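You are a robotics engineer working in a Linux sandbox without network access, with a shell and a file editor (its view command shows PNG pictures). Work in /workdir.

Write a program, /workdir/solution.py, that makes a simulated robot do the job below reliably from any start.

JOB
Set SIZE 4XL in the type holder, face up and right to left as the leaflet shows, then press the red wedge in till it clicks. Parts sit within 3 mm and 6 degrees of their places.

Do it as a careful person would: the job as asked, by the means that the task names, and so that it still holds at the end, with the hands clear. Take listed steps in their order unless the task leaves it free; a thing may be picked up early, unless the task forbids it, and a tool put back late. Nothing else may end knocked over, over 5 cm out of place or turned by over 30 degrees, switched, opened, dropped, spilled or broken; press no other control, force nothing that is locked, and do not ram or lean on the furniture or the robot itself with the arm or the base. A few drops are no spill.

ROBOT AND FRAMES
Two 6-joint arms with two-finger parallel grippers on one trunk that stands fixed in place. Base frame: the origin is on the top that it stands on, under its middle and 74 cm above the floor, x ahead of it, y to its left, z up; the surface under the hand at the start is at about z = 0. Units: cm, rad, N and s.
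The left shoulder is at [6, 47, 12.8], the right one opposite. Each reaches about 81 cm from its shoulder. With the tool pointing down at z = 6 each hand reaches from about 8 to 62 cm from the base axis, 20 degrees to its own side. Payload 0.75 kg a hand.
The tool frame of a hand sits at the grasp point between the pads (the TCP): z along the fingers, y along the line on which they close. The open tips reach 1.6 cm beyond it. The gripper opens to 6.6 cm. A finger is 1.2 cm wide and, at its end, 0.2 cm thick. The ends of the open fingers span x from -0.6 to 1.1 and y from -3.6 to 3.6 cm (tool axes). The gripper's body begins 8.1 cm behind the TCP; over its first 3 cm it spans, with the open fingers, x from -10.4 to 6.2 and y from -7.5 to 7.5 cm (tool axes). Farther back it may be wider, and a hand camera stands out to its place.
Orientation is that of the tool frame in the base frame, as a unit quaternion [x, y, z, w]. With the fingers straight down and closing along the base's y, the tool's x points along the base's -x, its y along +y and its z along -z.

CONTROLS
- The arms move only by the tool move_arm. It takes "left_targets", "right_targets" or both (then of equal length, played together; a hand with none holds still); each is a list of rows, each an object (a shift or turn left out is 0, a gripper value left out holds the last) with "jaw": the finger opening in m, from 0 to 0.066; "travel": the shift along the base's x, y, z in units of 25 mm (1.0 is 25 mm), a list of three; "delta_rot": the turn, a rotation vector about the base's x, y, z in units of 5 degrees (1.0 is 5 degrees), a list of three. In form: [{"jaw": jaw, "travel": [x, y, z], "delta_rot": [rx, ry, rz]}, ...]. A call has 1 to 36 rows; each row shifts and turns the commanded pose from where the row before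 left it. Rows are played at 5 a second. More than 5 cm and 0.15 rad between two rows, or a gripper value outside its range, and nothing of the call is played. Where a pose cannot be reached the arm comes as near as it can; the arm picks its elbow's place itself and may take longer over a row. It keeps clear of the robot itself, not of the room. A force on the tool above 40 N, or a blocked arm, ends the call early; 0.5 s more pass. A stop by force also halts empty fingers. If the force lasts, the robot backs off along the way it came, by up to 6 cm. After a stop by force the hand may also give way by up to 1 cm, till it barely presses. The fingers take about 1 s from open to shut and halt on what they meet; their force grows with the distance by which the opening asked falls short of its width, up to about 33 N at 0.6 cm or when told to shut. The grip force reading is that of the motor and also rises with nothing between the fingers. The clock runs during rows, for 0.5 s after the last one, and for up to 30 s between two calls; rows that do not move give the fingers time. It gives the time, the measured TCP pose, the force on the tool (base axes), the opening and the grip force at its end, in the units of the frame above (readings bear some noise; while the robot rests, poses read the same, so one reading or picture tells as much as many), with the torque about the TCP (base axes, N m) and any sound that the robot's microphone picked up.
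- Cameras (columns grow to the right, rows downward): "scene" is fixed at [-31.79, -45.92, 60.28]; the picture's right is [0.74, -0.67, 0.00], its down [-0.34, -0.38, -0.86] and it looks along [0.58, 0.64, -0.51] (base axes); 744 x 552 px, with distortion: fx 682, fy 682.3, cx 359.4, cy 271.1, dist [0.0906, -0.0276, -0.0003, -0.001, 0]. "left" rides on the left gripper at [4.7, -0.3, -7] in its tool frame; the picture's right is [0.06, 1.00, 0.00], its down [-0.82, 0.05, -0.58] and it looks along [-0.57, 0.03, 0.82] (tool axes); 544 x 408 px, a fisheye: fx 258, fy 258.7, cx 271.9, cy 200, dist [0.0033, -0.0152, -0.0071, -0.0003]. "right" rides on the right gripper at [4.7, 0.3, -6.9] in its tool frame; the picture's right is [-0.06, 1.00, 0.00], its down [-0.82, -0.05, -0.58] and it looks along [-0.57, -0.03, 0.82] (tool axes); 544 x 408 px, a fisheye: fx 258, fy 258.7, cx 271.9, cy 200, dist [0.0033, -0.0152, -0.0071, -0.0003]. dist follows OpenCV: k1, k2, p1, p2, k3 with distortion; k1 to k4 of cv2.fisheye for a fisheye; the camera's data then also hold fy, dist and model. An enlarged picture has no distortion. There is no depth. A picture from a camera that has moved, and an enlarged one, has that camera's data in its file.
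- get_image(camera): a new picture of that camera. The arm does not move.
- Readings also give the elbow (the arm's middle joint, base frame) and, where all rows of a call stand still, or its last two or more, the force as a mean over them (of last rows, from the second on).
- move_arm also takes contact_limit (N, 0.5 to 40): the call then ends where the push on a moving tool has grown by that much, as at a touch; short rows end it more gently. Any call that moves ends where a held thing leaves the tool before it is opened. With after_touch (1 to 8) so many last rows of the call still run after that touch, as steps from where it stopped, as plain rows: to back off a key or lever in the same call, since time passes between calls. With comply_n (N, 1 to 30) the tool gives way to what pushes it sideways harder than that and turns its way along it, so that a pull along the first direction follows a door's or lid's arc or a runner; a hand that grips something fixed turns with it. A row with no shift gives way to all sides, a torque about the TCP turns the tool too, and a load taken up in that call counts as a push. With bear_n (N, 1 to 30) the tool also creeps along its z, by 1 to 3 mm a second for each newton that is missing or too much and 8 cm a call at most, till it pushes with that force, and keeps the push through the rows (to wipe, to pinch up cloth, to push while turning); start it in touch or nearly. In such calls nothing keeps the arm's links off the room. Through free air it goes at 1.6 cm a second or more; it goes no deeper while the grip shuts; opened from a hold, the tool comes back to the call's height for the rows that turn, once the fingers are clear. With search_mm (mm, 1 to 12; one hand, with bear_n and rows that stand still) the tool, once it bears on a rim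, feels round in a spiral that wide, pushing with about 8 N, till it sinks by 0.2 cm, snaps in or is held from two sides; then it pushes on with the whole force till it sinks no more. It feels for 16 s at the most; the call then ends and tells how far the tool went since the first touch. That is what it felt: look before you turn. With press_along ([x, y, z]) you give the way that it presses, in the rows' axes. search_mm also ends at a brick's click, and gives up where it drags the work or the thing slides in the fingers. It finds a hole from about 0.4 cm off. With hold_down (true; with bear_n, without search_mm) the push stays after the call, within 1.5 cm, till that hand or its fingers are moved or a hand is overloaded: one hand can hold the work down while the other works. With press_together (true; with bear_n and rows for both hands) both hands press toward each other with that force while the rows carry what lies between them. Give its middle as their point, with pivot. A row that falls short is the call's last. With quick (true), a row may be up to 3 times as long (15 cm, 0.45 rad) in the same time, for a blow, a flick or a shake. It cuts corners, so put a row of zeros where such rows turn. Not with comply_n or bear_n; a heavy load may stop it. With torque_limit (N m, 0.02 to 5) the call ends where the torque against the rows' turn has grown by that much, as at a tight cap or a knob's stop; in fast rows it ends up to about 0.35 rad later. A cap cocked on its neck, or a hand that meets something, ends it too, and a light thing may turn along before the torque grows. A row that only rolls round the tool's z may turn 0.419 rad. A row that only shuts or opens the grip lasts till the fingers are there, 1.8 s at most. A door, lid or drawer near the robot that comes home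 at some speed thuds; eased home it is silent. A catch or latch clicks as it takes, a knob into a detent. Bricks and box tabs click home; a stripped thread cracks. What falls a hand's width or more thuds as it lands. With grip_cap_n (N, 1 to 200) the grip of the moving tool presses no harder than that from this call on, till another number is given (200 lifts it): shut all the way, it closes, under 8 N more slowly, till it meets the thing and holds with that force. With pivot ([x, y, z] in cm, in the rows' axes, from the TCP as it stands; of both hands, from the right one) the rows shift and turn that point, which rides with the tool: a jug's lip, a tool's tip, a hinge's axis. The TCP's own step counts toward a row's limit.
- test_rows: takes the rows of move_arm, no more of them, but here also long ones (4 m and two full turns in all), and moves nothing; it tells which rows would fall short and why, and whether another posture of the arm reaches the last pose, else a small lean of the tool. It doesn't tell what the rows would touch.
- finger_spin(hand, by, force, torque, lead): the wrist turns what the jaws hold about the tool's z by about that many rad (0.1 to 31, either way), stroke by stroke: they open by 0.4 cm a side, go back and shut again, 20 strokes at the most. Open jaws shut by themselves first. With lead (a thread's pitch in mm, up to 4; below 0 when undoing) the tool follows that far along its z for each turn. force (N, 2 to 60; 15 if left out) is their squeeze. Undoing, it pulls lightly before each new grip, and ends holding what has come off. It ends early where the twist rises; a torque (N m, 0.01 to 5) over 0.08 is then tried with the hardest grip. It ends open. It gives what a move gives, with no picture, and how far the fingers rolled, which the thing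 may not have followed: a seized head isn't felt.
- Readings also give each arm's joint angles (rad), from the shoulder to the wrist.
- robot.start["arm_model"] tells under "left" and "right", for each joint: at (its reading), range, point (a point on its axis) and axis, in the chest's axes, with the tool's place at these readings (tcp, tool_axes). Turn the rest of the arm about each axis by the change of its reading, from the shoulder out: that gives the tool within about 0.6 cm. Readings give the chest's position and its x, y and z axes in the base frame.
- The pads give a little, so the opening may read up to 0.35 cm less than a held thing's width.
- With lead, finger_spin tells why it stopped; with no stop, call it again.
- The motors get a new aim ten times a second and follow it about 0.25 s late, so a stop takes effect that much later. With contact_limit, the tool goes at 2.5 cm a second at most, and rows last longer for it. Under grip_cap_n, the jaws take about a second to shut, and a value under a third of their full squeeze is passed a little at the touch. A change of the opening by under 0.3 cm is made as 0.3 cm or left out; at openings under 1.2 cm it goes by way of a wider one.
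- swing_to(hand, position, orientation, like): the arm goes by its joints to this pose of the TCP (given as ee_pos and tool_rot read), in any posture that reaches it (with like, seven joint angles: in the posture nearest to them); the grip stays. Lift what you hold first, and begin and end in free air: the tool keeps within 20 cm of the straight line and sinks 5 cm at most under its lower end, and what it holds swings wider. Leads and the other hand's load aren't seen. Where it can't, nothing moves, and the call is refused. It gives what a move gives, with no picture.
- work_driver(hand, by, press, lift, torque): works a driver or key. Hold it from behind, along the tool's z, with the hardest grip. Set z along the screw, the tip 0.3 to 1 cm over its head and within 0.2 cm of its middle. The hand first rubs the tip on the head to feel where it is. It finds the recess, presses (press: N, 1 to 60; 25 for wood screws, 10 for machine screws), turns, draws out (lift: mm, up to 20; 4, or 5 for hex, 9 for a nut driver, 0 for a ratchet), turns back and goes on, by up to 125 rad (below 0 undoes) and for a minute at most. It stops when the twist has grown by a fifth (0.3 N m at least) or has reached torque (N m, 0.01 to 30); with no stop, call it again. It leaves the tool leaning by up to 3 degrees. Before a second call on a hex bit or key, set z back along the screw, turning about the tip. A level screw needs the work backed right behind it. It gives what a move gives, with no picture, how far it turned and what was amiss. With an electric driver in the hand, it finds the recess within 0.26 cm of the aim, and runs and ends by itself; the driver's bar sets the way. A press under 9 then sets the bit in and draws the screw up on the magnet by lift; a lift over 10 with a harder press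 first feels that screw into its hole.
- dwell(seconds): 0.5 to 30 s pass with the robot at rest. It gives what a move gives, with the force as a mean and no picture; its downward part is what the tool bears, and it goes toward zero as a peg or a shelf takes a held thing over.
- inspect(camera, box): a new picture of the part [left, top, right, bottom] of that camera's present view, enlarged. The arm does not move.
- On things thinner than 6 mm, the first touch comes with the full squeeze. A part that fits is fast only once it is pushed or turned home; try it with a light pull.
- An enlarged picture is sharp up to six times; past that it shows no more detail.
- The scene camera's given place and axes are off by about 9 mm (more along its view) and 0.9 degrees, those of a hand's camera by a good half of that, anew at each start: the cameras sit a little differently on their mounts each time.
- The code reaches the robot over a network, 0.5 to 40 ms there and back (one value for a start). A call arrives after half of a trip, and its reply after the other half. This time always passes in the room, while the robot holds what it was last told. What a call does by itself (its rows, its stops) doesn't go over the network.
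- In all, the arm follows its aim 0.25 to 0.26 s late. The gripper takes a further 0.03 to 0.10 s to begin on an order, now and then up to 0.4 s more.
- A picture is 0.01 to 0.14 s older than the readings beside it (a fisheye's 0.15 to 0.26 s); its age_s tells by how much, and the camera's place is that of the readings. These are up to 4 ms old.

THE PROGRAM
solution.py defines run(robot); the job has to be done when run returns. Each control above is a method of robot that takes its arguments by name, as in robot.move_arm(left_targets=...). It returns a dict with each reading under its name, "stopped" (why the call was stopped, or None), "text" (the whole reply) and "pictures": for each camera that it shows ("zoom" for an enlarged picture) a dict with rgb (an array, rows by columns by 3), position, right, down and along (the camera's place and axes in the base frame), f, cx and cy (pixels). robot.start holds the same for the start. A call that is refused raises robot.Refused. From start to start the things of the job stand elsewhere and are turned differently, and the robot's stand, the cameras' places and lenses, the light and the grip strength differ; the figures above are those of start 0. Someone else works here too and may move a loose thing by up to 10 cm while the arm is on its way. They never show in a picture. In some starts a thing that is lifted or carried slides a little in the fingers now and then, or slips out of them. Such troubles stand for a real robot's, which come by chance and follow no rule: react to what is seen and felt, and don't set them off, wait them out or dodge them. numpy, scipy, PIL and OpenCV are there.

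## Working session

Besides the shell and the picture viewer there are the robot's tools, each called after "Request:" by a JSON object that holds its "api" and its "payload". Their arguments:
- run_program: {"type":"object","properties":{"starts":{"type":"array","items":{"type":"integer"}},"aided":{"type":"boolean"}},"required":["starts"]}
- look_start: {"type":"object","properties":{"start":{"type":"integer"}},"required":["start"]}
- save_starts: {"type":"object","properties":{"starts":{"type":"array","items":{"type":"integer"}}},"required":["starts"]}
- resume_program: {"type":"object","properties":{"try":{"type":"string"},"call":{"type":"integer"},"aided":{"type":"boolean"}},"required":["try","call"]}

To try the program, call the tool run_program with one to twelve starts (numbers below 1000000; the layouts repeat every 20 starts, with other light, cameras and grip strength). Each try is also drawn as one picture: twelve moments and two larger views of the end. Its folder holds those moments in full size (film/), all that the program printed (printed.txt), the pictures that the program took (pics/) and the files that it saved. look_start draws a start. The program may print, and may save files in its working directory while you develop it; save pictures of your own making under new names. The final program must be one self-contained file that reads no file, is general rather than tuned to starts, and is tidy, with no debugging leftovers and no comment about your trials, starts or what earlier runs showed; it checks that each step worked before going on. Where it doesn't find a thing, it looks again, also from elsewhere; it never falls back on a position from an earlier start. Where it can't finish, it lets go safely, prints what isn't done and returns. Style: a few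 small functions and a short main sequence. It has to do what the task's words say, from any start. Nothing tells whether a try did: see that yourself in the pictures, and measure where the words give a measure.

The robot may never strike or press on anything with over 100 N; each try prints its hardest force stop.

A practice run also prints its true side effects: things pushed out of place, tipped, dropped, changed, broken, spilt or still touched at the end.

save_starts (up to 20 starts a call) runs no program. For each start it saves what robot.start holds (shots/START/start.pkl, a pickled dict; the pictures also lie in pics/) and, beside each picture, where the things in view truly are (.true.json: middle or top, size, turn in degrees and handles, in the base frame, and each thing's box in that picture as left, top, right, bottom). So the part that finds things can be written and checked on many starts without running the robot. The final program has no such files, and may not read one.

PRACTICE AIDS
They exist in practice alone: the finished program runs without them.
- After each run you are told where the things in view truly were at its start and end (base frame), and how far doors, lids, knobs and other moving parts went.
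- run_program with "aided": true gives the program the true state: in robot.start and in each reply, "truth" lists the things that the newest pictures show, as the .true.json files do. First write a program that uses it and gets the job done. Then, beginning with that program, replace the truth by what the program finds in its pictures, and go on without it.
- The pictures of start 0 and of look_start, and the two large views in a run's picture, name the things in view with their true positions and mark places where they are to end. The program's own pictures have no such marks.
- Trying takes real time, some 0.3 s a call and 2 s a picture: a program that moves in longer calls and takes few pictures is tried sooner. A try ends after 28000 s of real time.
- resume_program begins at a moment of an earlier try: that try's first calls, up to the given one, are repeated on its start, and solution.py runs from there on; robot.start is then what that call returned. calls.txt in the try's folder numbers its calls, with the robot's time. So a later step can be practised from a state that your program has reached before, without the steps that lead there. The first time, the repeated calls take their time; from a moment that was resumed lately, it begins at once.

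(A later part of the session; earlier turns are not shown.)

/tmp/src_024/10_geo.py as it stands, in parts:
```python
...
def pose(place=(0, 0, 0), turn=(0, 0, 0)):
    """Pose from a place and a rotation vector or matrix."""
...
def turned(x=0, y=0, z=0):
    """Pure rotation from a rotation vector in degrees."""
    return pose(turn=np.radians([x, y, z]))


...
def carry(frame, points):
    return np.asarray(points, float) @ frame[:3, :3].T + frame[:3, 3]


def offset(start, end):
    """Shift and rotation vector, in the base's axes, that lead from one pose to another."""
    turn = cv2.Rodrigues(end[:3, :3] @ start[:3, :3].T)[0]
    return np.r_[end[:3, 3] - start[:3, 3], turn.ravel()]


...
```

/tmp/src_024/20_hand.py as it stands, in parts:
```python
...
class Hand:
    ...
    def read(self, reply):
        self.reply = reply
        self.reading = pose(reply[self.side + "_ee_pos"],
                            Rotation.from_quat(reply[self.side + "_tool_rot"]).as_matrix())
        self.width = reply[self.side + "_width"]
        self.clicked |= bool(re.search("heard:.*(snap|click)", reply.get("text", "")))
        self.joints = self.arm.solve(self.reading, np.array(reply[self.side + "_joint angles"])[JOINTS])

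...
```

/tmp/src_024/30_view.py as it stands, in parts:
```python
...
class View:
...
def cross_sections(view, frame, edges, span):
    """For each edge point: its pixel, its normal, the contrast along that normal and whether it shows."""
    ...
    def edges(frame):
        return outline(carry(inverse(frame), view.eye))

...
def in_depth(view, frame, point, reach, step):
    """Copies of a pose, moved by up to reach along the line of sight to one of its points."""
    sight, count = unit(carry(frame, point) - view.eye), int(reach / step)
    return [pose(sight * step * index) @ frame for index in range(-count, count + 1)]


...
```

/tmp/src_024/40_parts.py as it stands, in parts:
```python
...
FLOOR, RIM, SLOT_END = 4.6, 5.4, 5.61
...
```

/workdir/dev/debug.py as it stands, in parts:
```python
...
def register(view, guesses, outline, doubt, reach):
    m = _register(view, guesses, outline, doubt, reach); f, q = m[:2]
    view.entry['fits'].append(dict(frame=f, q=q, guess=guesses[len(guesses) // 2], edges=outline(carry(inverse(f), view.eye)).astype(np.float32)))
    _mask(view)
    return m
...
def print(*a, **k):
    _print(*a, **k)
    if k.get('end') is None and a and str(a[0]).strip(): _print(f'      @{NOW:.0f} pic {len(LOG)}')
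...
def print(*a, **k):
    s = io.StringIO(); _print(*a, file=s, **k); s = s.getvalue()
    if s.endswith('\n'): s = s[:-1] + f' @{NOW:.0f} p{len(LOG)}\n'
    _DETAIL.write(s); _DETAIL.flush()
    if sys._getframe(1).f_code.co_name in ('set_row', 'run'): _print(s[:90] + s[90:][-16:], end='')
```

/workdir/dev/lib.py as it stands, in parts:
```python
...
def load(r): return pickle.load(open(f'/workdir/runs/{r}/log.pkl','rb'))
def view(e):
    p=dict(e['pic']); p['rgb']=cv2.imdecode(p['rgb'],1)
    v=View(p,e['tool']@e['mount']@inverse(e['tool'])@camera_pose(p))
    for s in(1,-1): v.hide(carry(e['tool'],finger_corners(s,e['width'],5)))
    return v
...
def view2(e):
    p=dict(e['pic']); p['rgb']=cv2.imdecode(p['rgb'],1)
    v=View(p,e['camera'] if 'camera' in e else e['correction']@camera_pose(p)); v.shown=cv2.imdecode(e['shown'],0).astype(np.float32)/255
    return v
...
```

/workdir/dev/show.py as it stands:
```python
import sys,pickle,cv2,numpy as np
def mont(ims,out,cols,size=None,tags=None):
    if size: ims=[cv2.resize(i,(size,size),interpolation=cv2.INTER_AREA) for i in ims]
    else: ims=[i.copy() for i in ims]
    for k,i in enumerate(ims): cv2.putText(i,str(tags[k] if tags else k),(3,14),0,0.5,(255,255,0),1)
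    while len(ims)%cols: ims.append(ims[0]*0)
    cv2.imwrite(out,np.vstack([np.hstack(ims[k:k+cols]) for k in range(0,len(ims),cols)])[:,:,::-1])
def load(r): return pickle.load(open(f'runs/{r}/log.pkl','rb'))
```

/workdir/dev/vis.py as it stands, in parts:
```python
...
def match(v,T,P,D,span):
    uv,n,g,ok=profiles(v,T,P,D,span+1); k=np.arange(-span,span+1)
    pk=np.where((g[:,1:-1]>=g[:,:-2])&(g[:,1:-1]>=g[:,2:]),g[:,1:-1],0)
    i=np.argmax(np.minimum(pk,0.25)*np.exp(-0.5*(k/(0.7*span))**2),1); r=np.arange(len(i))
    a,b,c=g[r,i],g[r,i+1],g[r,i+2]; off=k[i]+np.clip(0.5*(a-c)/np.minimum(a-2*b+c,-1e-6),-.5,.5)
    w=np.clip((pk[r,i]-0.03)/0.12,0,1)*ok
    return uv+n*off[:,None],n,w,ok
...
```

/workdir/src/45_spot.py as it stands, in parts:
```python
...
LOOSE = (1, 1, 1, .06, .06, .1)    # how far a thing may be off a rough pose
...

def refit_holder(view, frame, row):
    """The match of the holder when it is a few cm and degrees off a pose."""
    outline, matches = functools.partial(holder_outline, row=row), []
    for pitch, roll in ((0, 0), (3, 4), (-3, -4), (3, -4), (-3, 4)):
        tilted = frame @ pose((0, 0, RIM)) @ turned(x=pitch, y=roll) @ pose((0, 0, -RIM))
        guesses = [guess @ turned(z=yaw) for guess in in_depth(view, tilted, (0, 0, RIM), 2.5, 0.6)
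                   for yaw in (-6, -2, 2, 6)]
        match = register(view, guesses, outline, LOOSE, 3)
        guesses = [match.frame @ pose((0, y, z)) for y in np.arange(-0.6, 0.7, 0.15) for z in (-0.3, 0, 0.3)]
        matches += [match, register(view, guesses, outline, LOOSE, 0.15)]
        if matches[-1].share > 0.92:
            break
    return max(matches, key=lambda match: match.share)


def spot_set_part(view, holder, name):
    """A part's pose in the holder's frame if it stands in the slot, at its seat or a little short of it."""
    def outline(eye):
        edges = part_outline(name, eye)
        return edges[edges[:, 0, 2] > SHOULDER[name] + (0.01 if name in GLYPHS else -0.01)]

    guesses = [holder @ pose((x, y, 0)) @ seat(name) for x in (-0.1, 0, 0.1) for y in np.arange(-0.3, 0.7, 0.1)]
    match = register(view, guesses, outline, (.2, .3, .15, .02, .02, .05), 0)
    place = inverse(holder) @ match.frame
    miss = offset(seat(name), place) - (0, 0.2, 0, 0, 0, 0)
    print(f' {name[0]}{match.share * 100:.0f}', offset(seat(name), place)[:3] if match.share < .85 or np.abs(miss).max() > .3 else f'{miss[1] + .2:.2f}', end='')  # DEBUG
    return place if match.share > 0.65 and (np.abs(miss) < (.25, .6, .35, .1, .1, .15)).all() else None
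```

```bash
cd /workdir; cat dev/lib.py; cat dev/debug.py; cat dev/m.py; cat dev/ls.py; cat dev/build.sh; ls runs | tail -20
```

```text
import sys,pickle,glob,cv2,numpy as np,time
sys.path.insert(0,'/workdir/dev')
from show import mont
np.set_printoptions(precision=2,suppress=True,linewidth=220)
exec(''.join(open(f).read() for f in sorted(glob.glob('/workdir/src/*.py'))))
NAME={'letter s type':'S','letter i type':'I','letter z type':'Z','letter e type':'E','figure four type':'4','letter x type':'X','letter l type':'L','letter t type':'T','letter m type':'M','blank type':'blank','locking wedge':'wedge'}
def load(r): return pickle.load(open(f'/workdir/runs/{r}/log.pkl','rb'))
def view(e):
    p=dict(e['pic']); p['rgb']=cv2.imdecode(p['rgb'],1)
    v=View(p,e['tool']@e['mount']@inverse(e['tool'])@camera_pose(p))
    for s in(1,-1): v.hide(carry(e['tool'],finger_corners(s,e['width'],5)))
    return v
def draw(v,frame,edges,im=None,col=(255,0,255)):
    im=v.rgb.copy() if im is None else im
    for u in v.pixels(carry(frame,edges[:,0])):
        if np.abs(u).max()<5000: cv2.circle(im,tuple(np.rint(u*8).astype(int)),7,col,-1,cv2.LINE_AA,3)
    return im
def view2(e):
    p=dict(e['pic']); p['rgb']=cv2.imdecode(p['rgb'],1)
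    v=View(p,e['camera'] if 'camera' in e else e['correction']@camera_pose(p)); v.shown=cv2.imdecode(e['shown'],0).astype(np.float32)/255
    return v
def overlay(e):
    v=view2(e); im=v.rgb.copy()
    for f,c in zip(e['fits'],[(255,0,255),(0,255,255),(255,255,0),(0,255,0)]*20):
        E=f['edges']; draw(v,f['frame'],E[v.shows(carry(f['frame'],E[:,0]))] if len(E) else E,im,c)
    return im

# ---- dev hooks
import pickle, sys
np.set_printoptions(precision=2, suppress=True, linewidth=200)
LOG = []
_View_init = View.__init__
def _init(self, picture, camera):
    _View_init(self, picture, camera)
    p = dict(picture); p['rgb'] = cv2.imencode('.jpg', p['rgb'], [1, 95, cv2.IMWRITE_JPEG_SAMPLING_FACTOR, cv2.IMWRITE_JPEG_SAMPLING_FACTOR_444])[1]
    self.entry = dict(pic=p, camera=camera, fits=[], tag='')
    LOG.append(self.entry)
    if len(LOG) % 40 == 0: _dump()
View.__init__ = _init
def _mask(view):
    view.entry['shown'] = cv2.imencode('.png', (view.shown * 255).astype(np.uint8))[1]
_register = register
def register(view, guesses, outline, doubt, reach):
    m = _register(view, guesses, outline, doubt, reach); f, q = m[:2]
    view.entry['fits'].append(dict(frame=f, q=q, guess=guesses[len(guesses) // 2], edges=outline(carry(inverse(f), view.eye)).astype(np.float32)))
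    _mask(view)
    return m
_picture = Hand.picture
def _pic(self, point, radius):
    v = _picture(self, point, radius)
    f = sys._getframe(1)
    while f.f_code.co_name in ('close_up', 'look'): f = f.f_back
    v.entry.update(side=self.side, tool=self.tool, reading=self.reading, width=self.width, mount=self.mount, held=self.held,
                   tag=f.f_code.co_name, clock=self.reply['clock'], point=np.array(point), row=list(BENCH[0].row) if BENCH else [],
                   holder=BENCH[0].holder if BENCH else None)
    _mask(v)
    return v
Hand.picture = _pic
BENCH = []
_Bench_init = Bench.__init__
def _binit(self, robot):
    _Bench_init(self, robot); BENCH.append(self)
Bench.__init__ = _binit
_play_rows = Hand.play_rows
def _pr(self, rows, **o):
    global NOW
    try: _play_rows(self, rows, **o)
    finally: NOW = self.reply['clock']
Hand.play_rows = _pr
NOW = 0
_print = print
def print(*a, **k):
    _print(*a, **k)
    if k.get('end') is None and a and str(a[0]).strip(): _print(f'      @{NOW:.0f} pic {len(LOG)}')
def _dump():
    with open('log.pkl', 'wb') as f: pickle.dump(LOG, f)
_run = run
def run(robot):
    try:
        _run(robot)
    finally:
        _dump()
# keep the reply short: details go to a file, troubles to stdout
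import io
_DETAIL = open('detail.txt', 'w')
def print(*a, **k):
    s = io.StringIO(); _print(*a, file=s, **k); s = s.getvalue()
    if s.endswith('\n'): s = s[:-1] + f' @{NOW:.0f} p{len(LOG)}\n'
    _DETAIL.write(s); _DETAIL.flush()
    if sys._getframe(1).f_code.co_name in ('set_row', 'run'): _print(s[:90] + s[90:][-16:], end='')
exec(open('/workdir/dev/lib.py').read())
# m.py cols size run:idx,idx ...   (best fit of each picture only)
ims=[];tags=[]
for a in sys.argv[3:]:
    r,ii=a.split(':'); L=load(r.replace('s','_start'))
    for i in map(int,ii.split(',')):
        e=L[i]; f=dict(e); fits=e['fits']
        if fits: f['fits']=[fits[-1]] if e['tag'] in('examine',) else sorted(fits,key=lambda f:-f['q'])[:1] if len(fits[0]['edges'])>250 and e['tag']!='look_at_row' else fits[-4:]
        ims.append(overlay(f)); tags.append(f"{r}:{i} {e['tag'][:9]} "+' '.join(f"{x['q']*100:.0f}" for x in f['fits']))
mont(ims,'/workdir/dev/a.png',int(sys.argv[1]),int(sys.argv[2]),tags)
exec(open('/workdir/dev/lib.py').read())
L=load(sys.argv[1]); a,b=(map(float,sys.argv[2:4]) if len(sys.argv)>2 else (0,1e9))
print(' | '.join(f"{i} {e['side'][0]} {e['tag'][:7]} t{e['clock']:.0f} "+','.join(f"{f['q']*100:.0f}" for f in e['fits'][-3:]) for i,e in enumerate(L) if a<=e['clock']<=b))
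#!/bin/bash
cd /workdir; cat src/*.py "$@" dev/debug.py > solution.py; python -c "import solution" && python -m pyflakes solution.py 2>/dev/null | head
015_start0
016_start0
017_start0
018_start0
019_start0
019_start3
020_start0
020_start15
020_start5
020_start8
021_start8
022_start8
023_start0
023_start15
023_start5
023_start8
024_start0
024_start15
024_start5
024_start8
```

```bash
cd /workdir; cat runs/024_start5/detail.txt; cat runs/024_start15/detail.txt
```

```text
 miss [ 0.06 -0.14 -0.09]
S right steps 0 tip [0.   0.19 1.35] z [ 0.    0.01 -1.  ] cam -1.0 H0.73S: the holder does not show clearly @128 p25

S right steps 0 tip [0.01 0.19 1.57] z [-0.   -0.04 -1.  ] cam -1.0 H0.70S: the holder does not show clearly @138 p27

S right steps 0 tip [0.01 0.19 1.57] z [-0.   -0.04 -1.  ] cam -1.0 H0.57S: the holder does not show clearly @148 p29

S right steps 0 tip [0.01 0.19 1.57] z [-0.   -0.04 -1.  ] cam -1.0 H0.54S: the holder does not show clearly @158 p31

S right steps 0 tip [0.01 0.19 1.57] z [-0.   -0.04 -1.  ] cam -1.0 H0.54S: the holder does not show clearly @168 p33

S right steps 0 tip [0.01 0.19 1.58] z [-0.   -0.04 -1.  ] cam -1.0 H0.59S: the holder does not show clearly @177 p35

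S right steps 0 tip [0.01 0.19 1.57] z [-0.   -0.04 -1.  ] cam -1.0 H0.63S: the holder does not show clearly @188 p37

S right steps 0 tip [0.01 0.18 1.58] z [-0.   -0.04 -1.  ] cam -1.0 H0.97 s69 s62 [-0.13 -0.05  0.04] s77 [ 0.04 -0.04  0.04] down [0.07 0.82 0.  ] slid [ 0.08  0.12 -0.01] down [ 0.09  0.08 -0.01] H0.94 S99 -0.02 @236 p46
 miss [0.1  0.1  0.18]
I right steps 0 tip [0.   0.34 1.35] z [ 0.    0.35 -0.94] cam -1.0 H0.90 s59 s72 [-0.08  0.1   0.21] down [ 0.07  0.99 -0.27] slid [ 0.19  0.19 -0.28] down [ 0.21  0.2  -0.28] H0.94 S99 -0.01 I100 0.04 @312 p60
 miss [-0.34 -0.02 -0.37]
Z right steps 0 tip [-0.    0.03  1.11] z [ 0.    0.01 -1.  ] cam -1.0 H0.95 s86 s57 [-0.1  -0.03 -0.03] down [ 0.04  0.79 -0.03] slid [ 0.08  0.17 -0.01] down [0.08 0.11 0.01] H0.96 S99 -0.01 I100 0.04 Z99 0.03 @368 p73
 miss [-0.01 -0.05 -0.11]
E left steps 0 tip [ 0.01 -0.03  1.47] z [-0.   -0.18 -0.98] cam -1.0 H0.97 s95 s72 [-0.01  0.18 -0.42] down [-0.    0.61 -0.1 ] slid [ 0.02  0.06 -0.1 ] down [ 0.02  0.03 -0.09] H0.97 S100 -0.02 I100 0.01 Z99 0.01 E98 0.06 @431 p85
 miss [ 0.31 -0.    0.16]
blank left steps 2 tip [ 0.01 -0.18  0.83] z [-0.   -1.    0.06] cam 0.0 put down @482 p93
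 miss [ 0.16  0.03 -0.33]
blank left steps 1 tip [-0.01  0.31  0.98] z [ 0.01 -0.76 -0.65] cam 1.0 put down @539 p102
 miss [0.01 0.11 0.1 ]
blank left steps 0 tip [-0.01  0.12  1.31] z [ 0.   -0.2  -0.98] cam 1.0 H0.89 s93 s94 [ 0.06  0.04 -0.09] down [ 0.02  0.89 -0.15] slid [ 0.07  0.15 -0.17] down [ 0.07  0.13 -0.17] H0.95 S100 -0.08 I100 -0.04 Z99 -0.03 E100 0.03 b100 0.31 @602 p115
 miss [ 0.09 -0.1   0.  ]
4 right steps 0 tip [0.   0.2  1.41] z [-0.  0. -1.] cam 1.0 H0.96 s90 s74 [-0.25 -0.05  0.24] s64 [-0.18  0.16 -0.33] s83 [-0.1  -0.15  0.12] down [ 0.1   1.03 -0.09] slid [ 0.13  0.12 -0.11] down [ 0.13  0.08 -0.11] H0.98 S95 -0.03 I100 -0.03 Z99 -0.02 E96 -0.00 497 0.00 @676 p132
 miss [-0.03 -0.05  0.  ]
X left steps 0 tip [-0.01 -0.03  1.41] z [ 0.   -0.18 -0.98] cam 1.0 H0.95 s89 s80 [0.16 0.15 0.04] s84 [ 0.12 -0.06 -0.09] s86 [ 0.03 -0.02 -0.03] down [-0.03  0.73  0.02] slid [-0.02  0.07 -0.  ] down [-0.03  0.07 -0.  ] H0.95 S100 [-0.07 -0.13 -0.05] I100 [-0.06 -0.12 -0.02] Z99 [-0.06 -0.11 -0.01] E100 [-0.02 -0.1  -0.01] 497 -0.09 X100 -0.01 @750 p148
 miss [ 0.13  0.03 -0.09]
L right steps 0 tip [ 0.01 -0.04  1.34] z [-0.   -0.01 -1.  ] cam 1.0 H0.91 s59 s70 [-0.15 -0.08 -0.06] s74 [-0.03 -0.15 -0.13] down [ 0.04  0.77 -0.23] slid [ 0.05  0.18 -0.21] down [ 0.05  0.19 -0.22] H0.95 S93 -0.02 I100 -0.04 Z99 -0.03 E96 -0.02 497 -0.00 X100 0.02 L96 0.16 @838 p164
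wedge: it is not where it was @878 p171
 miss [-0.07  0.16 -0.07]
wedge right steps 0 tip [0.01 0.14 1.65] z [-0.   -0.01 -1.  ] cam 1.0 H0.99 s84 s75 [-0.07 -0.1  -0.07] slid [-0.1  -0.06  1.28] down [ 0.12 -0.03 -0.02] H0.97 S93 -0.02 I100 -0.03 Z99 -0.02 E96 -0.00 497 0.01 X100 0.03 L96 0.17 w97 -0.04 @967 p189
The row is set and the wedge has clicked. @976 p189
 miss [-0.01 -0.05  0.05]
S right steps 0 tip [ 0.01 -0.04  1.23] z [-0.  0. -1.] cam 1.0 H0.94 s91 s94 [-0.05 -0.06 -0.21] down [0.07 0.82 0.01] slid [ 0.07  0.16 -0.  ] down [ 0.08  0.16 -0.01] H1.00 S100 -0.06 @154 p29
 miss [ 0.06 -0.08  0.06]
I left steps 0 tip [-0.    0.14  1.24] z [ 0.   -0.17 -0.99] cam 1.0 H0.98 s93 s91 [0.18 0.2  0.18] s93 [ 0.05  0.05 -0.04] down [0.06 0.74 0.03] slid [0.07 0.21 0.08] down [0.08 0.2  0.09] H0.98 S100 -0.01 I100 0.08 @227 p43
 miss [ 0.15 -0.01  0.1 ]
Z right steps 0 tip [-0.01  0.19  1.24] z [ 0. -0. -1.] cam -1.0 H0.98 s66 s70 [-0.2  -0.09  0.02] s73 [-0.04 -0.09 -0.  ] down [-0.04  0.78 -0.  ] slid [-0.02  0.08  0.01] down [-0.02  0.06  0.02] H0.99 S100 -0.01 I100 0.00 Z100 -0.00 @295 p57
 miss [-0.02  0.04  0.07]
E left steps 0 tip [0.   0.06 1.28] z [-0.   -0.01 -1.  ] cam -1.0 H0.99 s68 s72 [-0.03  0.12 -0.14] down [-0.05  0.79  0.12] slid [0.02 0.02 0.13] down [0.01 0.04 0.15] H0.96 S100 -0.01 I100 -0.00 Z99 -0.00 E100 0.04 @346 p69
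 miss [-0.01 -0.07  0.08]
blank left steps 0 tip [0.01 0.11 1.26] z [-0.   -0.01 -1.  ] cam -1.0 H0.96 s94 s88 [ 0.01  0.27 -0.24] down [ 0.03  0.88 -0.1 ] slid [ 0.04  0.1  -0.11] down [ 0.05  0.07 -0.1 ] H0.97 S100 -0.01 I100 -0.00 Z99 0.00 E100 0.02 b100 0.03 @411 p83
 miss [0.08 0.   0.03]
4 right steps 0 tip [-0.    0.01  1.25] z [ 0.   -0.01 -1.  ] cam -1.0 H0.744: the holder does not show clearly @441 p90

4 right steps 0 tip [-0.01 -0.01  1.28] z [ 0. -0. -1.] cam -1.0 H0.734: the holder does not show clearly @452 p92

4 right steps 0 tip [-0.01 -0.01  1.28] z [ 0. -0. -1.] cam -1.0 H0.654: the holder does not show clearly @461 p94

4 right steps 0 tip [-0.01 -0.    1.28] z [ 0. -0. -1.] cam -1.0 H0.744: the holder does not show clearly @471 p96

4 right steps 0 tip [-0.01 -0.01  1.28] z [ 0. -0. -1.] cam -1.0 H1.00 s80 s84 [-0.3   0.03  0.18] s90 [ 0.04 -0.08 -0.22] down [0.01 0.83 0.02] slid [ 0.   -0.01  0.01] down [ 0.01 -0.04  0.01] H0.99 S99 -0.02 I100 -0.01 Z100 -0.01 E100 0.01 498 0.04 @525 p105
 miss [ 0.11 -0.04  0.05]
X left steps 0 tip [-0.01  0.25  1.37] z [ 0.   -0.01 -1.  ] cam 1.0 H0.99 s77 s67 [-0.05 -0.04 -0.2 ] down [-0.03  0.89 -0.09] slid [ 0.05  0.17 -0.06] down [ 0.04  0.15 -0.05] H0.96 S100 -0.04 I100 -0.02 Z99 -0.01 E100 -0.00 497 0.01 X100 0.13 @578 p117
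 miss [ 0.13  0.   -0.02]
L right steps 0 tip [0.01 0.26 1.41] z [-0.  0. -1.] cam 1.0 H0.97 s76 s74 [-0.08 -0.01 -0.11] down [ 0.02  0.92 -0.06] slid [ 0.05  0.09 -0.07] down [ 0.07  0.01 -0.05] H1.00 S99 -0.07 I100 -0.03 Z99 -0.03 E100 -0.01 497 0.00 X100 0.04 L96 0.04 @655 p130
wedge: it is not where it was @699 p136
wedge: it is not where it was @715 p139
 miss [ 0.03  0.09 -0.04]
wedge left steps 0 tip [ 0.   -0.11  1.65] z [-0.  0. -1.] cam -1.0 H0.99 s95 s94 [-0.25 -0.07 -0.05] s90 [0.13 0.02 0.02] s93 [-0.15  0.   -0.1 ] s94 [-0.13 -0.01  0.09] slid [-0.18  0.05  1.36] down [ 0.05 -0.2   0.03]wedge: it did not click @800 p158

wedge left steps 0 tip [-0.   -0.15  1.6 ] z [ 0.01 -0.02 -1.  ] cam -1.0 H1.00 s95 s91 [-0.05 -0.04 -0.03] slid [-0.18 -0.    1.36] down [ 0.03 -0.1   0.  ] H0.98 S100 -0.01 I100 0.01 Z99 0.01 E100 0.02 497 0.04 X100 0.05 L100 0.05 w77 [ 0.03 -0.02 -0.  ] @828 p165
The row is set and the wedge has clicked. @836 p165
```

```bash
cd /workdir; export OMP_NUM_THREADS=1; python dev/m.py 3 520 024s5:24,26,28,38 024s15:89,97
```

```text
(no output)
```

View /workdir/dev/a.png

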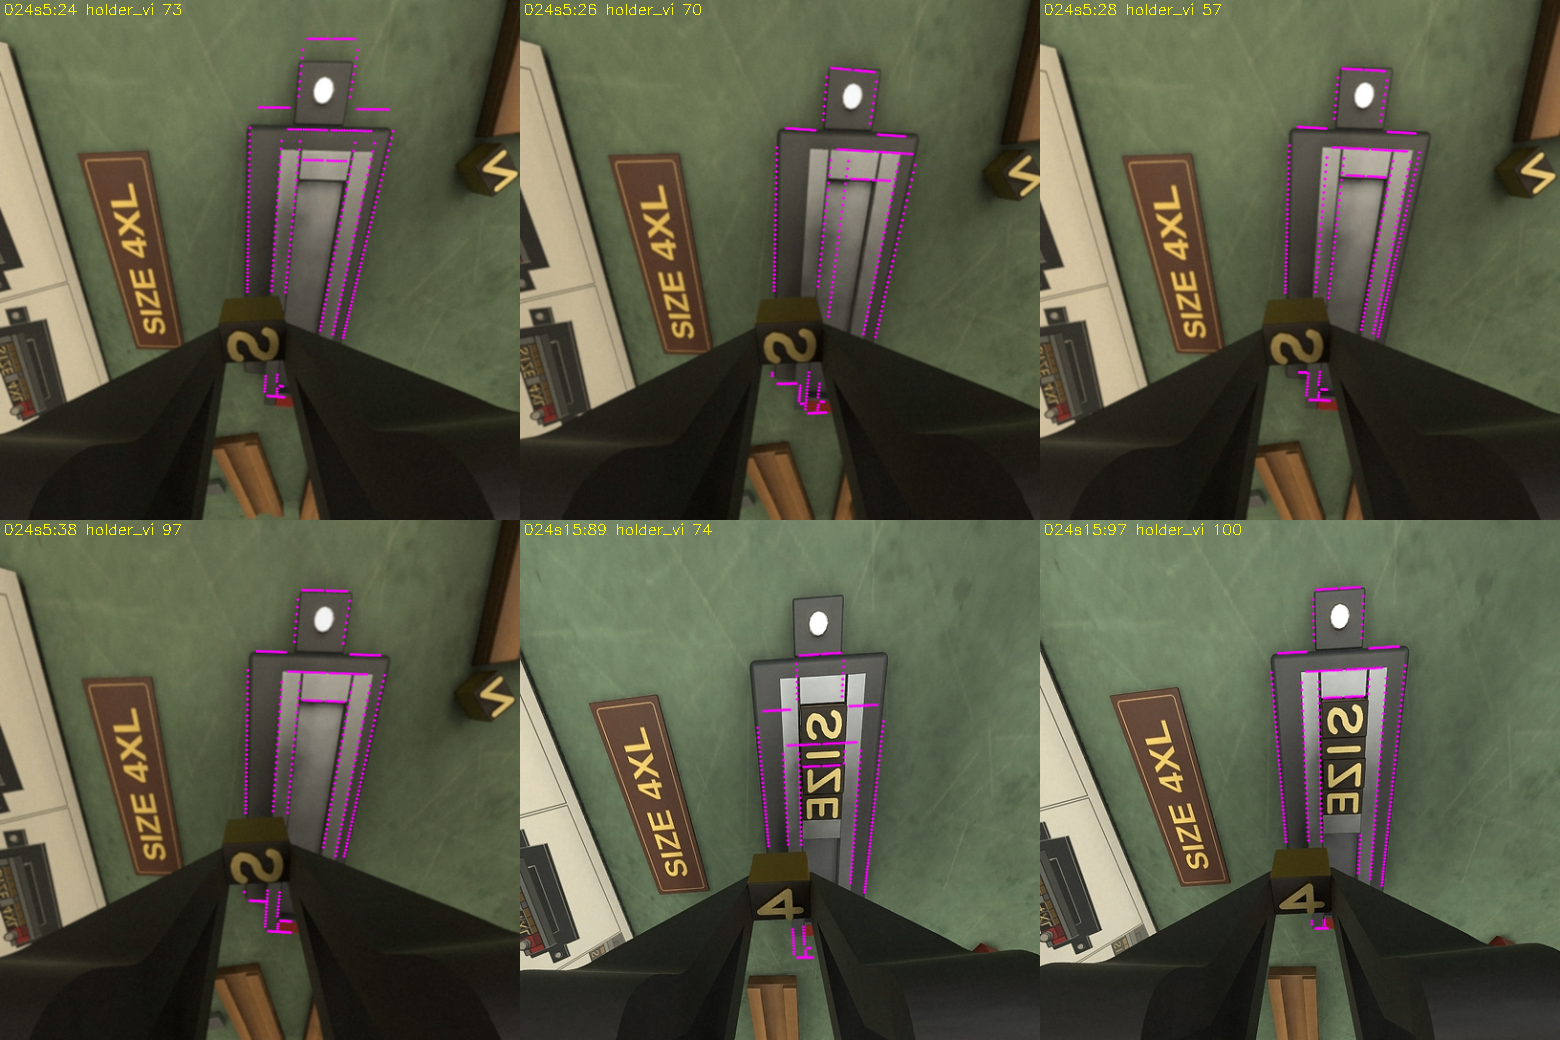

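```bash
cd /workdir; export OMP_NUM_THREADS=1; cat > dev/mkhold.py <<'EOF'
exec(open('/workdir/dev/lib.py').read())
# dataset of wide holder views with a reference pose
import os
D=[]
for r in sys.argv[1:]:
    L=load(r)
    for i,e in enumerate(L):
        if e['tag'] not in('holder_view','look_at_row') or not e['fits'] or e['holder'] is None: continue
        hf=[f for f in e['fits'] if len(f['edges'])>150 and np.abs(f['edges'][:,0,1]).max()>6]
        if len(hf)<2: continue
        b=max(hf,key=lambda f:f['q'])
        D.append(dict(run=r,i=i,e={k:v for k,v in e.items() if k!='fits'},ref=b['frame'],q=b['q']))
print(len(D),[f"{d['run'][-2:]}:{d['i']}:{d['q']:.2f}" for d in D if d['q']<.88])
pickle.dump(D,open('/tmp/hold.pkl','wb'))
for d in D:
    if d['q']>.88: print(d['run'],d['i'],d['e']['tag'][:6],offset(d['e']['holder'],d['ref'])*[1,1,1,57,57,57])
EOF
python dev/mkhold.py 024_start0 024_start5 024_start15 024_start8
```

```text
74 ['t0:49:0.88', 't5:24:0.73', 't5:26:0.70', 't5:28:0.57', 't5:30:0.54', 't5:32:0.54', 't5:34:0.59', 't5:36:0.63', '15:89:0.74', '15:91:0.73', '15:93:0.65', '15:95:0.74', 't8:125:0.86']
024_start0 23 holder [-1.35  0.24  0.19  0.06  1.69  1.92]
024_start0 28 look_a [ 0.62 -0.25 -0.08 -0.14  0.41 -1.43]
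024_start0 35 holder [ 0.02  0.6  -0.07  0.05  0.2   0.16]
024_start0 42 look_a [-0.1   0.02 -0.12  0.42 -0.27 -0.2 ]
024_start0 54 look_a [ 0.37 -0.49 -0.13 -0.42  1.09 -1.34]
024_start0 61 holder [ 0.1   0.64  0.02  0.37 -1.05 -0.09]
024_start0 66 look_a [-0.18  0.06 -0.05  0.12 -0.34 -0.04]
024_start0 74 holder [ 0.59  0.35  0.06  1.41 -1.54 -0.2 ]
024_start0 79 look_a [-0.09  0.05  0.01  0.07 -0.35  0.09]
024_start0 96 holder [-0.4  -1.18 -0.1   0.55  1.28 -0.73]
024_start0 103 look_a [ 0.25  0.12 -0.02 -1.52 -0.77  0.63]
024_start0 111 holder [ 0.14 -0.33 -0.08 -0.43 -0.92  0.06]
024_start0 116 look_a [ 0.22  0.23 -0.09  0.12 -0.55  0.52]
024_start0 125 holder [-0.69 -1.11  0.14 -2.72  1.35 -0.87]
024_start0 130 look_a [ 0.15  0.74 -0.08  0.96  1.27  0.5 ]
024_start0 139 holder [-0.67 -0.07 -0.14  0.21  2.18  0.11]
024_start0 144 look_a [ 0.56 -0.   -0.19 -0.43 -0.86 -0.27]
024_start5 38 holder [-2.63 -0.33  0.92 -1.8   3.55 -5.05]
024_start5 45 look_a [-0.53 -0.14  0.02 -0.41 -1.02  1.62]
024_start5 54 holder [ 1.24 -0.09  0.66 -0.32 -0.46 -1.55]
024_start5 59 look_a [-0.95  0.12 -0.57  0.13 -0.95  2.21]
024_start5 67 holder [ 0.21 -0.05 -0.12  0.15  0.03 -0.85]
024_start5 72 look_a [-0.42  0.05 -0.04 -0.21 -0.62  1.68]
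024_start5 79 holder [ 1.58  0.06 -0.97 -1.71 -1.01  4.05]
024_start5 84 look_a [ 0.05  0.2  -0.21  0.74 -0.12  0.21]
024_start5 109 holder [ 1.2  -0.69  0.16  0.35 -4.42 -0.35]
024_start5 114 look_a [-0.04  0.11 -0.11  0.82 -0.53  0.46]
024_start5 122 holder [-1.52 -1.04  0.93 -2.19  2.76 -3.91]
024_start5 131 look_a [ 0.07 -0.01 -0.17 -0.3  -0.88  1.15]
024_start5 138 holder [ 0.88  0.75 -0.98  0.93  0.53  3.49]
024_start5 147 look_a [-0.01 -0.18 -0.26 -0.97  1.59  0.54]
024_start5 156 holder [-1.66 -0.71  0.96 -0.32  1.62 -4.21]
024_start5 163 look_a [ 0.14 -0.13 -0.32 -0.62 -0.99  0.93]
024_start5 183 holder [ 0.03  0.18 -0.07  1.06 -0.63  0.11]
024_start5 188 look_a [ 0.22 -0.06 -0.14 -0.37 -0.02  0.61]
024_start15 23 holder [-1.71 -1.82  0.74 -0.62  0.74 -0.39]
024_start15 28 look_a [-0.39 -0.01  0.01 -0.27 -0.2   1.23]
024_start15 35 holder [ 2.04  1.24 -0.5   0.53 -3.23  0.5 ]
024_start15 42 look_a [-0.08  0.15  0.1   0.05 -0.32  0.09]
024_start15 49 holder [-1.53 -0.12  0.17  0.78  1.68 -0.83]
024_start15 56 look_a [-0.21 -0.02  0.   -0.05 -0.02  1.43]
024_start15 63 holder [ 2.3   1.06 -0.2  -0.02 -0.86  0.15]
024_start15 68 look_a [ 0.21  0.03  0.13 -0.02 -1.91  0.13]
024_start15 77 holder [ 0.61 -0.    0.03  0.04 -0.18 -0.02]
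024_start15 82 look_a [ 0.   -0.01  0.    0.17  1.51 -0.01]
024_start15 97 holder [-1.89 -1.05  0.16 -0.13  0.97 -0.86]
024_start15 104 look_a [-0.23 -0.19 -0.04 -0.19 -0.09  1.18]
024_start15 111 holder [ 1.78  0.21 -0.33 -0.46 -1.42  0.17]
024_start15 116 look_a [ 0.16 -0.02 -0.   -0.09 -0.45  0.  ]
024_start15 124 holder [-1.54 -0.95  0.17  0.78 -0.23 -0.34]
024_start15 129 look_a [ 0.07 -0.14 -0.2  -0.18 -0.38  0.41]
024_start15 147 holder [ 1.73  1.89 -0.1  -0.34  1.45  0.75]
024_start15 159 holder [ 0.68  0.13 -0.09  0.04 -0.65  0.13]
024_start15 164 look_a [ 0.2   0.   -0.02  0.42 -0.53  0.26]
024_start8 25 holder [0.45 1.61 0.35 1.51 0.43 0.2 ]
024_start8 36 look_a [-0.02 -0.91 -0.07 -0.35 -0.34 -0.08]
024_start8 109 holder [ 0.11 -0.09 -0.04 -1.64 -0.32  0.45]
024_start8 116 look_a [-0.06 -0.07  0.33 -0.31  0.4  -0.66]
024_start8 132 look_a [-0.03  0.21 -0.19  0.79  0.97  0.22]
024_start8 139 holder [-0.24 -0.03  0.08  0.1   0.65  0.03]
024_start8 144 look_a [-0.02  0.02 -0.    0.12  0.99 -0.2 ]
```

```bash
cd /workdir; export OMP_NUM_THREADS=1; cat > /tmp/hb.py <<'EOF'
exec(open('/workdir/dev/lib.py').read())
D=pickle.load(open('/tmp/hold.pkl','rb'))
def bench(fn,sub,seed=0,amp=(3,3,1.5,3,4,5)):
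    rng=np.random.default_rng(seed); ok=0; t=time.time(); bad=[]
    for d in sub:
        v=view2(d['e']); ref=d['ref']
        p=rng.uniform(-1,1,6)*amp
        g=pose(p[:3])@ref@pose((0,0,RIM))@turned(*p[3:])@pose((0,0,-RIM))
        m=fn(v,g,d['e']['row'])
        o=offset(ref@pose((0,0,RIM)),m.frame@pose((0,0,RIM)))
        good=np.abs(o[:3]).max()<.25
        ok+=good
        if not good: bad.append(f"{d['run'][-2:]}:{d['i']}:{m.share:.2f}/{d['q']:.2f}"+str(o[:3].round(1)))
    print(fn.__name__,ok,len(sub),f'{(time.time()-t)/len(sub):.2f}s',' '.join(bad),flush=True)
sub=[d for d in D if d['q']>.88 and d['e']['tag']=='holder_view']
def slide2(view, frame, edges, reach, wide=3):
    pixel = np.median((carry(frame, edges[:, 0]) - view.eye) @ view.camera[:3, 2]) / view.f
    right, down = np.clip(np.broadcast_to(reach, 2) / pixel / 2, 0, 60).astype(int)
    span = 3 * max(right, down) + 1
    _, normals, contrast, _ = cross_sections(view, frame, edges, span)
    contrast = cv2.dilate(np.minimum(contrast, 0.2), np.ones((1, wide)))
    shifts = 2 * np.mgrid[-right:right + 1, -down:down + 1].reshape(2, -1).T
    scores = contrast[np.arange(len(edges)), np.rint(shifts @ normals.T).astype(int) + span].mean(axis=1)
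    return pose(view.camera[:3, :2] @ shifts[np.argmax(scores)] * pixel) @ frame, scores.max()
def grid(view, frame, row):
    """many starts along the slot, each re-slid"""
    outline, best = functools.partial(holder_outline, row=row), None
    for reach,ys,dz,yaws in ((3,(-2.4,-1.2,0,1.2,2.4),(1.6,.8),(-4,0,4)),(.6,np.arange(-.9,1,.3),(.8,.4),(0,)),(.15,np.arange(-.3,.4,.15),(.3,.3),(0,))):
        guesses=[g@turned(z=yaw) for y in ys for g in in_depth(view,frame@pose((0,y,0)),(0,0,RIM),*dz) for yaw in yaws]
        m=register(view,guesses,outline,LOOSE,reach)
        best=m if best is None or m.share>best.share else best
        frame=best.frame
    return best
if __name__=='__main__':
    bench(refit_holder,sub); bench(grid,sub)
EOF
python /tmp/hb.py
```

```text
refit_holder 24 30 2.35s t0:61:0.73/0.94[ 0.7 -0.   0. ] t0:111:0.92/0.92[0.  0.1 0.3] t0:139:0.99/0.99[0.  0.  0.4] 15:159:1.00/1.00[-0.   0.   0.4] t8:25:0.89/0.91[-0.  -0.1  0.3] t8:139:0.70/0.94[ 0.7 -0.6  0. ]
grid 22 30 1.99s t0:139:0.99/0.99[0.  0.  0.4] t5:122:0.71/0.96[ 0.8 -0.   0.1] t5:156:0.71/0.91[ 0.8 -0.1 -0. ] 15:49:0.74/0.98[ 0.7 -0.   0. ] 15:111:0.69/0.99[ 0.7 -0.4  0.1] 15:159:0.56/1.00[4.3 0.5 0.9] t8:25:0.89/0.91[-0.  -0.1  0.3] t8:139:0.72/0.94[ 0.7 -0.6 -0. ]
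```

```bash
cd /workdir; export OMP_NUM_THREADS=1; sed -i 's/good=np.abs(o\[:3\]).max()<.25/good=np.abs(o[:2]).max()<.25 and m.share>d["q"]-.05/' /tmp/hb.py; cat > /tmp/hb2.py <<'EOF'
__name__='x'; exec(open('/tmp/hb.py').read())
def jumps(view, frame, row):
    outline = functools.partial(holder_outline, row=row)
    guesses=[g@turned(z=yaw) for y in (-2.4,-1.2,0,1.2,2.4) for g in in_depth(view,frame@pose((0,y,0)),(0,0,RIM),1.6,.8) for yaw in (-4,0,4)]
    best=register(view,guesses,outline,LOOSE,3)
    for _ in range(4):
        # the original tilt, the new place and heading
        yaw=offset(frame,best.frame)[5]
        base=pose(carry(best.frame,(0,0,RIM)),pose(turn=(0,0,yaw))[:3,:3]@frame[:3,:3])@pose((0,0,-RIM))
        ms=[]
        for x in (0,-.7,.7):
            guesses=[base@pose((x,y,z)) for y in np.arange(-.9,1,.3) for z in (-.5,0,.5)]
            ms.append(register(view,guesses,outline,LOOSE,.2))
        m=max(ms,key=lambda m:m.share)
        if m.share<best.share+.01: break
        best=m
        if best.share>.92: break
    return best
def jumps2(view, frame, row):
    outline = functools.partial(holder_outline, row=row)
    guesses=[g@turned(z=yaw) for y in (-2.4,-1.2,0,1.2,2.4) for g in in_depth(view,frame@pose((0,y,0)),(0,0,RIM),1.6,.8) for yaw in (-4,0,4)]
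    best=register(view,guesses,outline,LOOSE,3)
    for roll in (0,8,-8,4,-4,0):
        base=best.frame@turned(y=roll)
        guesses=[base@pose((0,y,z)) for y in np.arange(-.9,1,.3) for z in (-.4,0,.4)]
        best=max(best,register(view,guesses,outline,LOOSE,.3),key=lambda m:m.share)
        if best.share>.92: break
    return best
for s in (0,1):
    bench(jumps,sub,s); bench(jumps2,sub,s)
EOF
python /tmp/hb2.py
```

```text
jumps 29 30 2.02s 15:159:0.53/1.00[4.2 0.3 1.1]
jumps2 27 30 1.88s 15:35:0.92/0.98[-0.   0.   0.3] 15:159:0.57/1.00[4.3 0.5 0.9] t8:139:0.85/0.94[-0.  -0.6  0.1]
jumps 24 30 2.00s t0:125:0.53/0.97[-0.8  1.1 -4. ] t5:79:0.88/0.97[ 0.  -0.2 -0. ] t5:138:0.90/0.95[-0.   0.1  0.4] 15:35:0.90/0.98[-0.  -0.   0.1] 15:97:0.43/1.00[4.7 2.9 1. ] 15:147:0.38/0.99[ 3.1 -0.1  2.6]
jumps2 26 30 1.76s t0:96:0.86/0.92[0.  0.  0.6] t0:125:0.53/0.97[-0.8  1.1 -4. ] 15:97:0.45/1.00[4.5 2.9 0.7] 15:147:0.45/0.99[ 3.2 -0.2  2.4]
```

```bash
cd /workdir; export OMP_NUM_THREADS=1; cat > /tmp/hb3.py <<'EOF'
__name__='x'; exec(open('/tmp/hb.py').read())
def slide(view, frame, edges, reach):
    pixel = np.median((carry(frame, edges[:, 0]) - view.eye) @ view.camera[:3, 2]) / view.f
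    steps = np.broadcast_to(reach, 2) / pixel
    step = max(2, int(steps.max() / STEPS))
    right, down = (steps / step).astype(int)
    span = int(1.5 * step * max(right, down)) + 1
    _, normals, contrast, _ = cross_sections(view, frame, edges, span)
    contrast = cv2.dilate(np.minimum(contrast, 0.2), np.ones((1, 2 * step - 1)))
    shifts = step * np.mgrid[-right:right + 1, -down:down + 1].reshape(2, -1).T
    scores = contrast[np.arange(len(edges)), np.rint(shifts @ normals.T).astype(int) + span].mean(axis=1)
    return pose(view.camera[:3, :2] @ shifts[np.argmax(scores)] * pixel) @ frame, scores.max()
def jumps(view, frame, row):
    outline = functools.partial(holder_outline, row=row)
    guesses=[g@turned(z=yaw) for x in XS for y in (-2.4,-1.2,0,1.2,2.4) for g in in_depth(view,frame@pose((x,y,0)),(0,0,RIM),1.6,.8) for yaw in (-4,0,4)]
    best=register(view,guesses,outline,LOOSE,REACH)
    for _ in range(4):
        yaw=offset(frame,best.frame)[5]
        base=pose(carry(best.frame,(0,0,RIM)),pose(turn=(0,0,yaw))[:3,:3]@frame[:3,:3])@pose((0,0,-RIM))
        ms=[]
        for x in (0,-.7,.7):
            guesses=[base@pose((x,y,z)) for y in np.arange(-.9,1,.3) for z in (-.5,0,.5)]
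            ms.append(register(view,guesses,outline,LOOSE,.2))
        m=max(ms,key=lambda m:m.share)
        if m.share<best.share+.01: break
        best=m
        if best.share>.92: break
    return best
for STEPS,XS,REACH in ((25,(0,),3.5),(15,(0,),3.5),(12,(-2,0,2),1.5)):
  print(STEPS,XS,REACH)
  for s in (0,1):
    bench(jumps,sub,s)
EOF
python /tmp/hb3.py
```

```text
25 (0,) 3.5
jumps 26 30 2.28s t0:61:0.55/0.94[ 0.1  2.6 -0.2] t5:38:0.56/0.97[0.2 0.1 2.2] 15:49:0.52/0.98[-0.1 -0.1  3.4] 15:159:0.52/1.00[4.2 0.3 1.1]
jumps 24 30 2.45s t0:125:0.64/0.97[ 0.1  2.7 -0.1] t5:79:0.88/0.97[ 0.  -0.2 -0. ] t5:138:0.90/0.95[-0.   0.1  0.4] 15:23:0.46/0.94[7.4 0.  1.5] 15:97:0.67/1.00[-0.6  2.4  0.2] 15:147:0.38/0.99[ 3.1 -0.1  2.6]
15 (0,) 3.5
jumps 28 30 1.76s t5:156:0.62/0.91[-0.2 -2.6 -0.2] 15:159:0.49/1.00[3.  1.1 4.1]
jumps 25 30 1.78s t0:96:0.86/0.92[0.  0.1 0.4] t0:125:0.64/0.97[ 0.1  2.7 -0.1] 15:35:0.88/0.98[-0. -0.  0.] 15:97:0.43/1.00[4.5 2.7 1.3] 15:147:0.38/0.99[ 3.1 -0.1  2.6]
12 (-2, 0, 2) 1.5
jumps 29 30 2.77s 15:35:0.90/0.98[-0.  -0.   0.1]
jumps 27 30 2.66s t0:96:0.86/0.92[-0.  -0.1  0.1] t5:79:0.88/0.97[ 0.  -0.2 -0. ] 15:35:0.90/0.98[-0.  -0.   0.1]
```

```bash
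cd /workdir; export OMP_NUM_THREADS=1; cp -r src /tmp/src_025a; python - <<'EOF'
import re
p='/workdir/src/30_view.py'; s=open(p).read()
a=s.index('def slide('); b=s.index('def register(')
s=s[:a]+'''def slide(view, frame, edges, reach):
    """Shift a pose across the view, by up to reach (one, or one each way), to where its edges meet most contrast."""
    pixel = np.median((carry(frame, edges[:, 0]) - view.eye) @ view.camera[:3, 2]) / view.f
    step = int(np.clip(np.max(reach) / pixel / 12, 2, 4))
    right, down = np.clip(np.broadcast_to(reach, 2) / pixel / step, 0, 40).astype(int)
    span = int(step * np.hypot(right, down)) + 1
    _, normals, contrast, _ = cross_sections(view, frame, edges, span)
    contrast = cv2.dilate(np.minimum(contrast, 0.2), np.ones((1, 2 * step - 1)))
    shifts = step * np.mgrid[-right:right + 1, -down:down + 1].reshape(2, -1).T
    scores = contrast[np.arange(len(edges)), np.rint(shifts @ normals.T).astype(int) + span].mean(axis=1)
    return pose(view.camera[:3, :2] @ shifts[np.argmax(scores)] * pixel) @ frame, scores.max()


'''+s[b:]
open(p,'w').write(s)
p='/workdir/src/45_spot.py'; s=open(p).read()
a=s.index('def refit_holder('); b=s.index('def spot_set_part(')
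s=s[:a]+'''def refit_holder(view, frame, row):
    """The match of the holder when it is a few cm and degrees off a pose."""
    outline = functools.partial(holder_outline, row=row)
    guesses = [guess @ turned(z=yaw) for x in (-2, 0, 2) for y in np.arange(-2.4, 2.5, 1.2) for yaw in (-4, 0, 4)
               for guess in in_depth(view, frame @ pose((x, y, 0)), (0, 0, RIM), 1.6, 0.8)]
    best = register(view, guesses, outline, LOOSE, 1.5)
    for x, pitch in 2 * [(0, 0), (0.7, 0), (-0.7, 0), (0, 3), (0, -3)]:    # it has many edges that look alike
        heading = pose(turn=(0, 0, offset(frame, best.frame)[5])) @ frame @ turned(x=pitch)
        rim = pose(carry(best.frame, (x, 0, RIM)), heading[:3, :3])
        guesses = [rim @ pose((0, y, z - RIM)) for y in np.arange(-0.9, 1, 0.3) for z in (-0.5, 0, 0.5)]
        best = max(best, register(view, guesses, outline, LOOSE, 0.2), key=lambda match: match.share)
        if best.share > 0.92:
            break
    return best


'''+s[b:]
open(p,'w').write(s)
EOF
cat > /tmp/hb4.py <<'EOF'
__name__='x'; exec(open('/tmp/hb.py').read())
for s in (0,1,2): bench(refit_holder,sub,s)
bench(refit_holder,[d for d in D if d['q']>.88 and d['e']['tag']!='holder_view'],3)
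for d in D:
    if d['q']<.88:
        m=refit_holder(view2(d['e']),d['e']['holder'],d['e']['row']); print(d['i'],round(m.share,2),end='; ')
EOF
python /tmp/hb4.py
```

```text
refit_holder 30 30 2.60s 
refit_holder 29 30 2.42s t0:96:0.87/0.92[-0.  -0.1  0.1]
refit_holder 30 30 2.51s 
refit_holder 30 31 2.55s 15:104:0.93/0.99[-0.  -0.  -0.1]
49 0.85; 24 0.95; 26 0.97; 28 0.98; 30 0.97; 32 0.97; 34 0.98; 36 0.97; 89 0.99; 91 1.0; 93 0.99; 95 0.99; 125 0.85; 
```

```bash
cd /workdir; export OMP_NUM_THREADS=1; python dev/ls.py 024_start15 655 760; python dev/ls.py 024_start5 838 940; python dev/m.py 4 400 024s15:131,132,133,134,135,137,138,140 024s5:168,169,170,173
```

```text
129 r look_at t655 97,100,96 | 130 l examine t669 96,96 | 131 l examine t669  | 132 l measure t680 88 | 133 l pick t680  | 134 l measure t692 63 | 135 l measure t699 46 | 136 l examine t705 72,70 | 137 l examine t705  | 138 l measure t715 50 | 139 l examine t721 95,97 | 140 l examine t721  | 141 l measure t738 89 | 142 l pick t738  | 143 l measure t740 94 | 144 l measure t744 84 | 145 l measure t747 80 | 146 l measure t750 85 | 147 l holder_ t756 91,99 | 148 l holder_ t759 95 | 149 l measure t759 74,75
163 r look_at t838 97,100,96 | 164 l examine t852 82,91 | 165 l examine t852 44,36,38 | 166 l examine t852  | 167 r examine t866 94,94 | 168 r examine t866 86,78,68 | 169 r examine t866  | 170 r measure t878 46 | 171 l examine t896 98,98 | 172 l examine t896 73,36,36 | 173 l examine t896  | 174 r examine t910 82,83 | 175 r examine t910 86,70,72 | 176 r examine t910  | 177 r measure t919 88 | 178 r pick t919  | 179 r measure t920 81 | 180 r measure t923 74 | 181 r measure t925 78 | 182 r measure t928 79 | 183 r holder_ t937 99,99 | 184 r holder_ t940 84 | 185 r measure t940 56,70
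```

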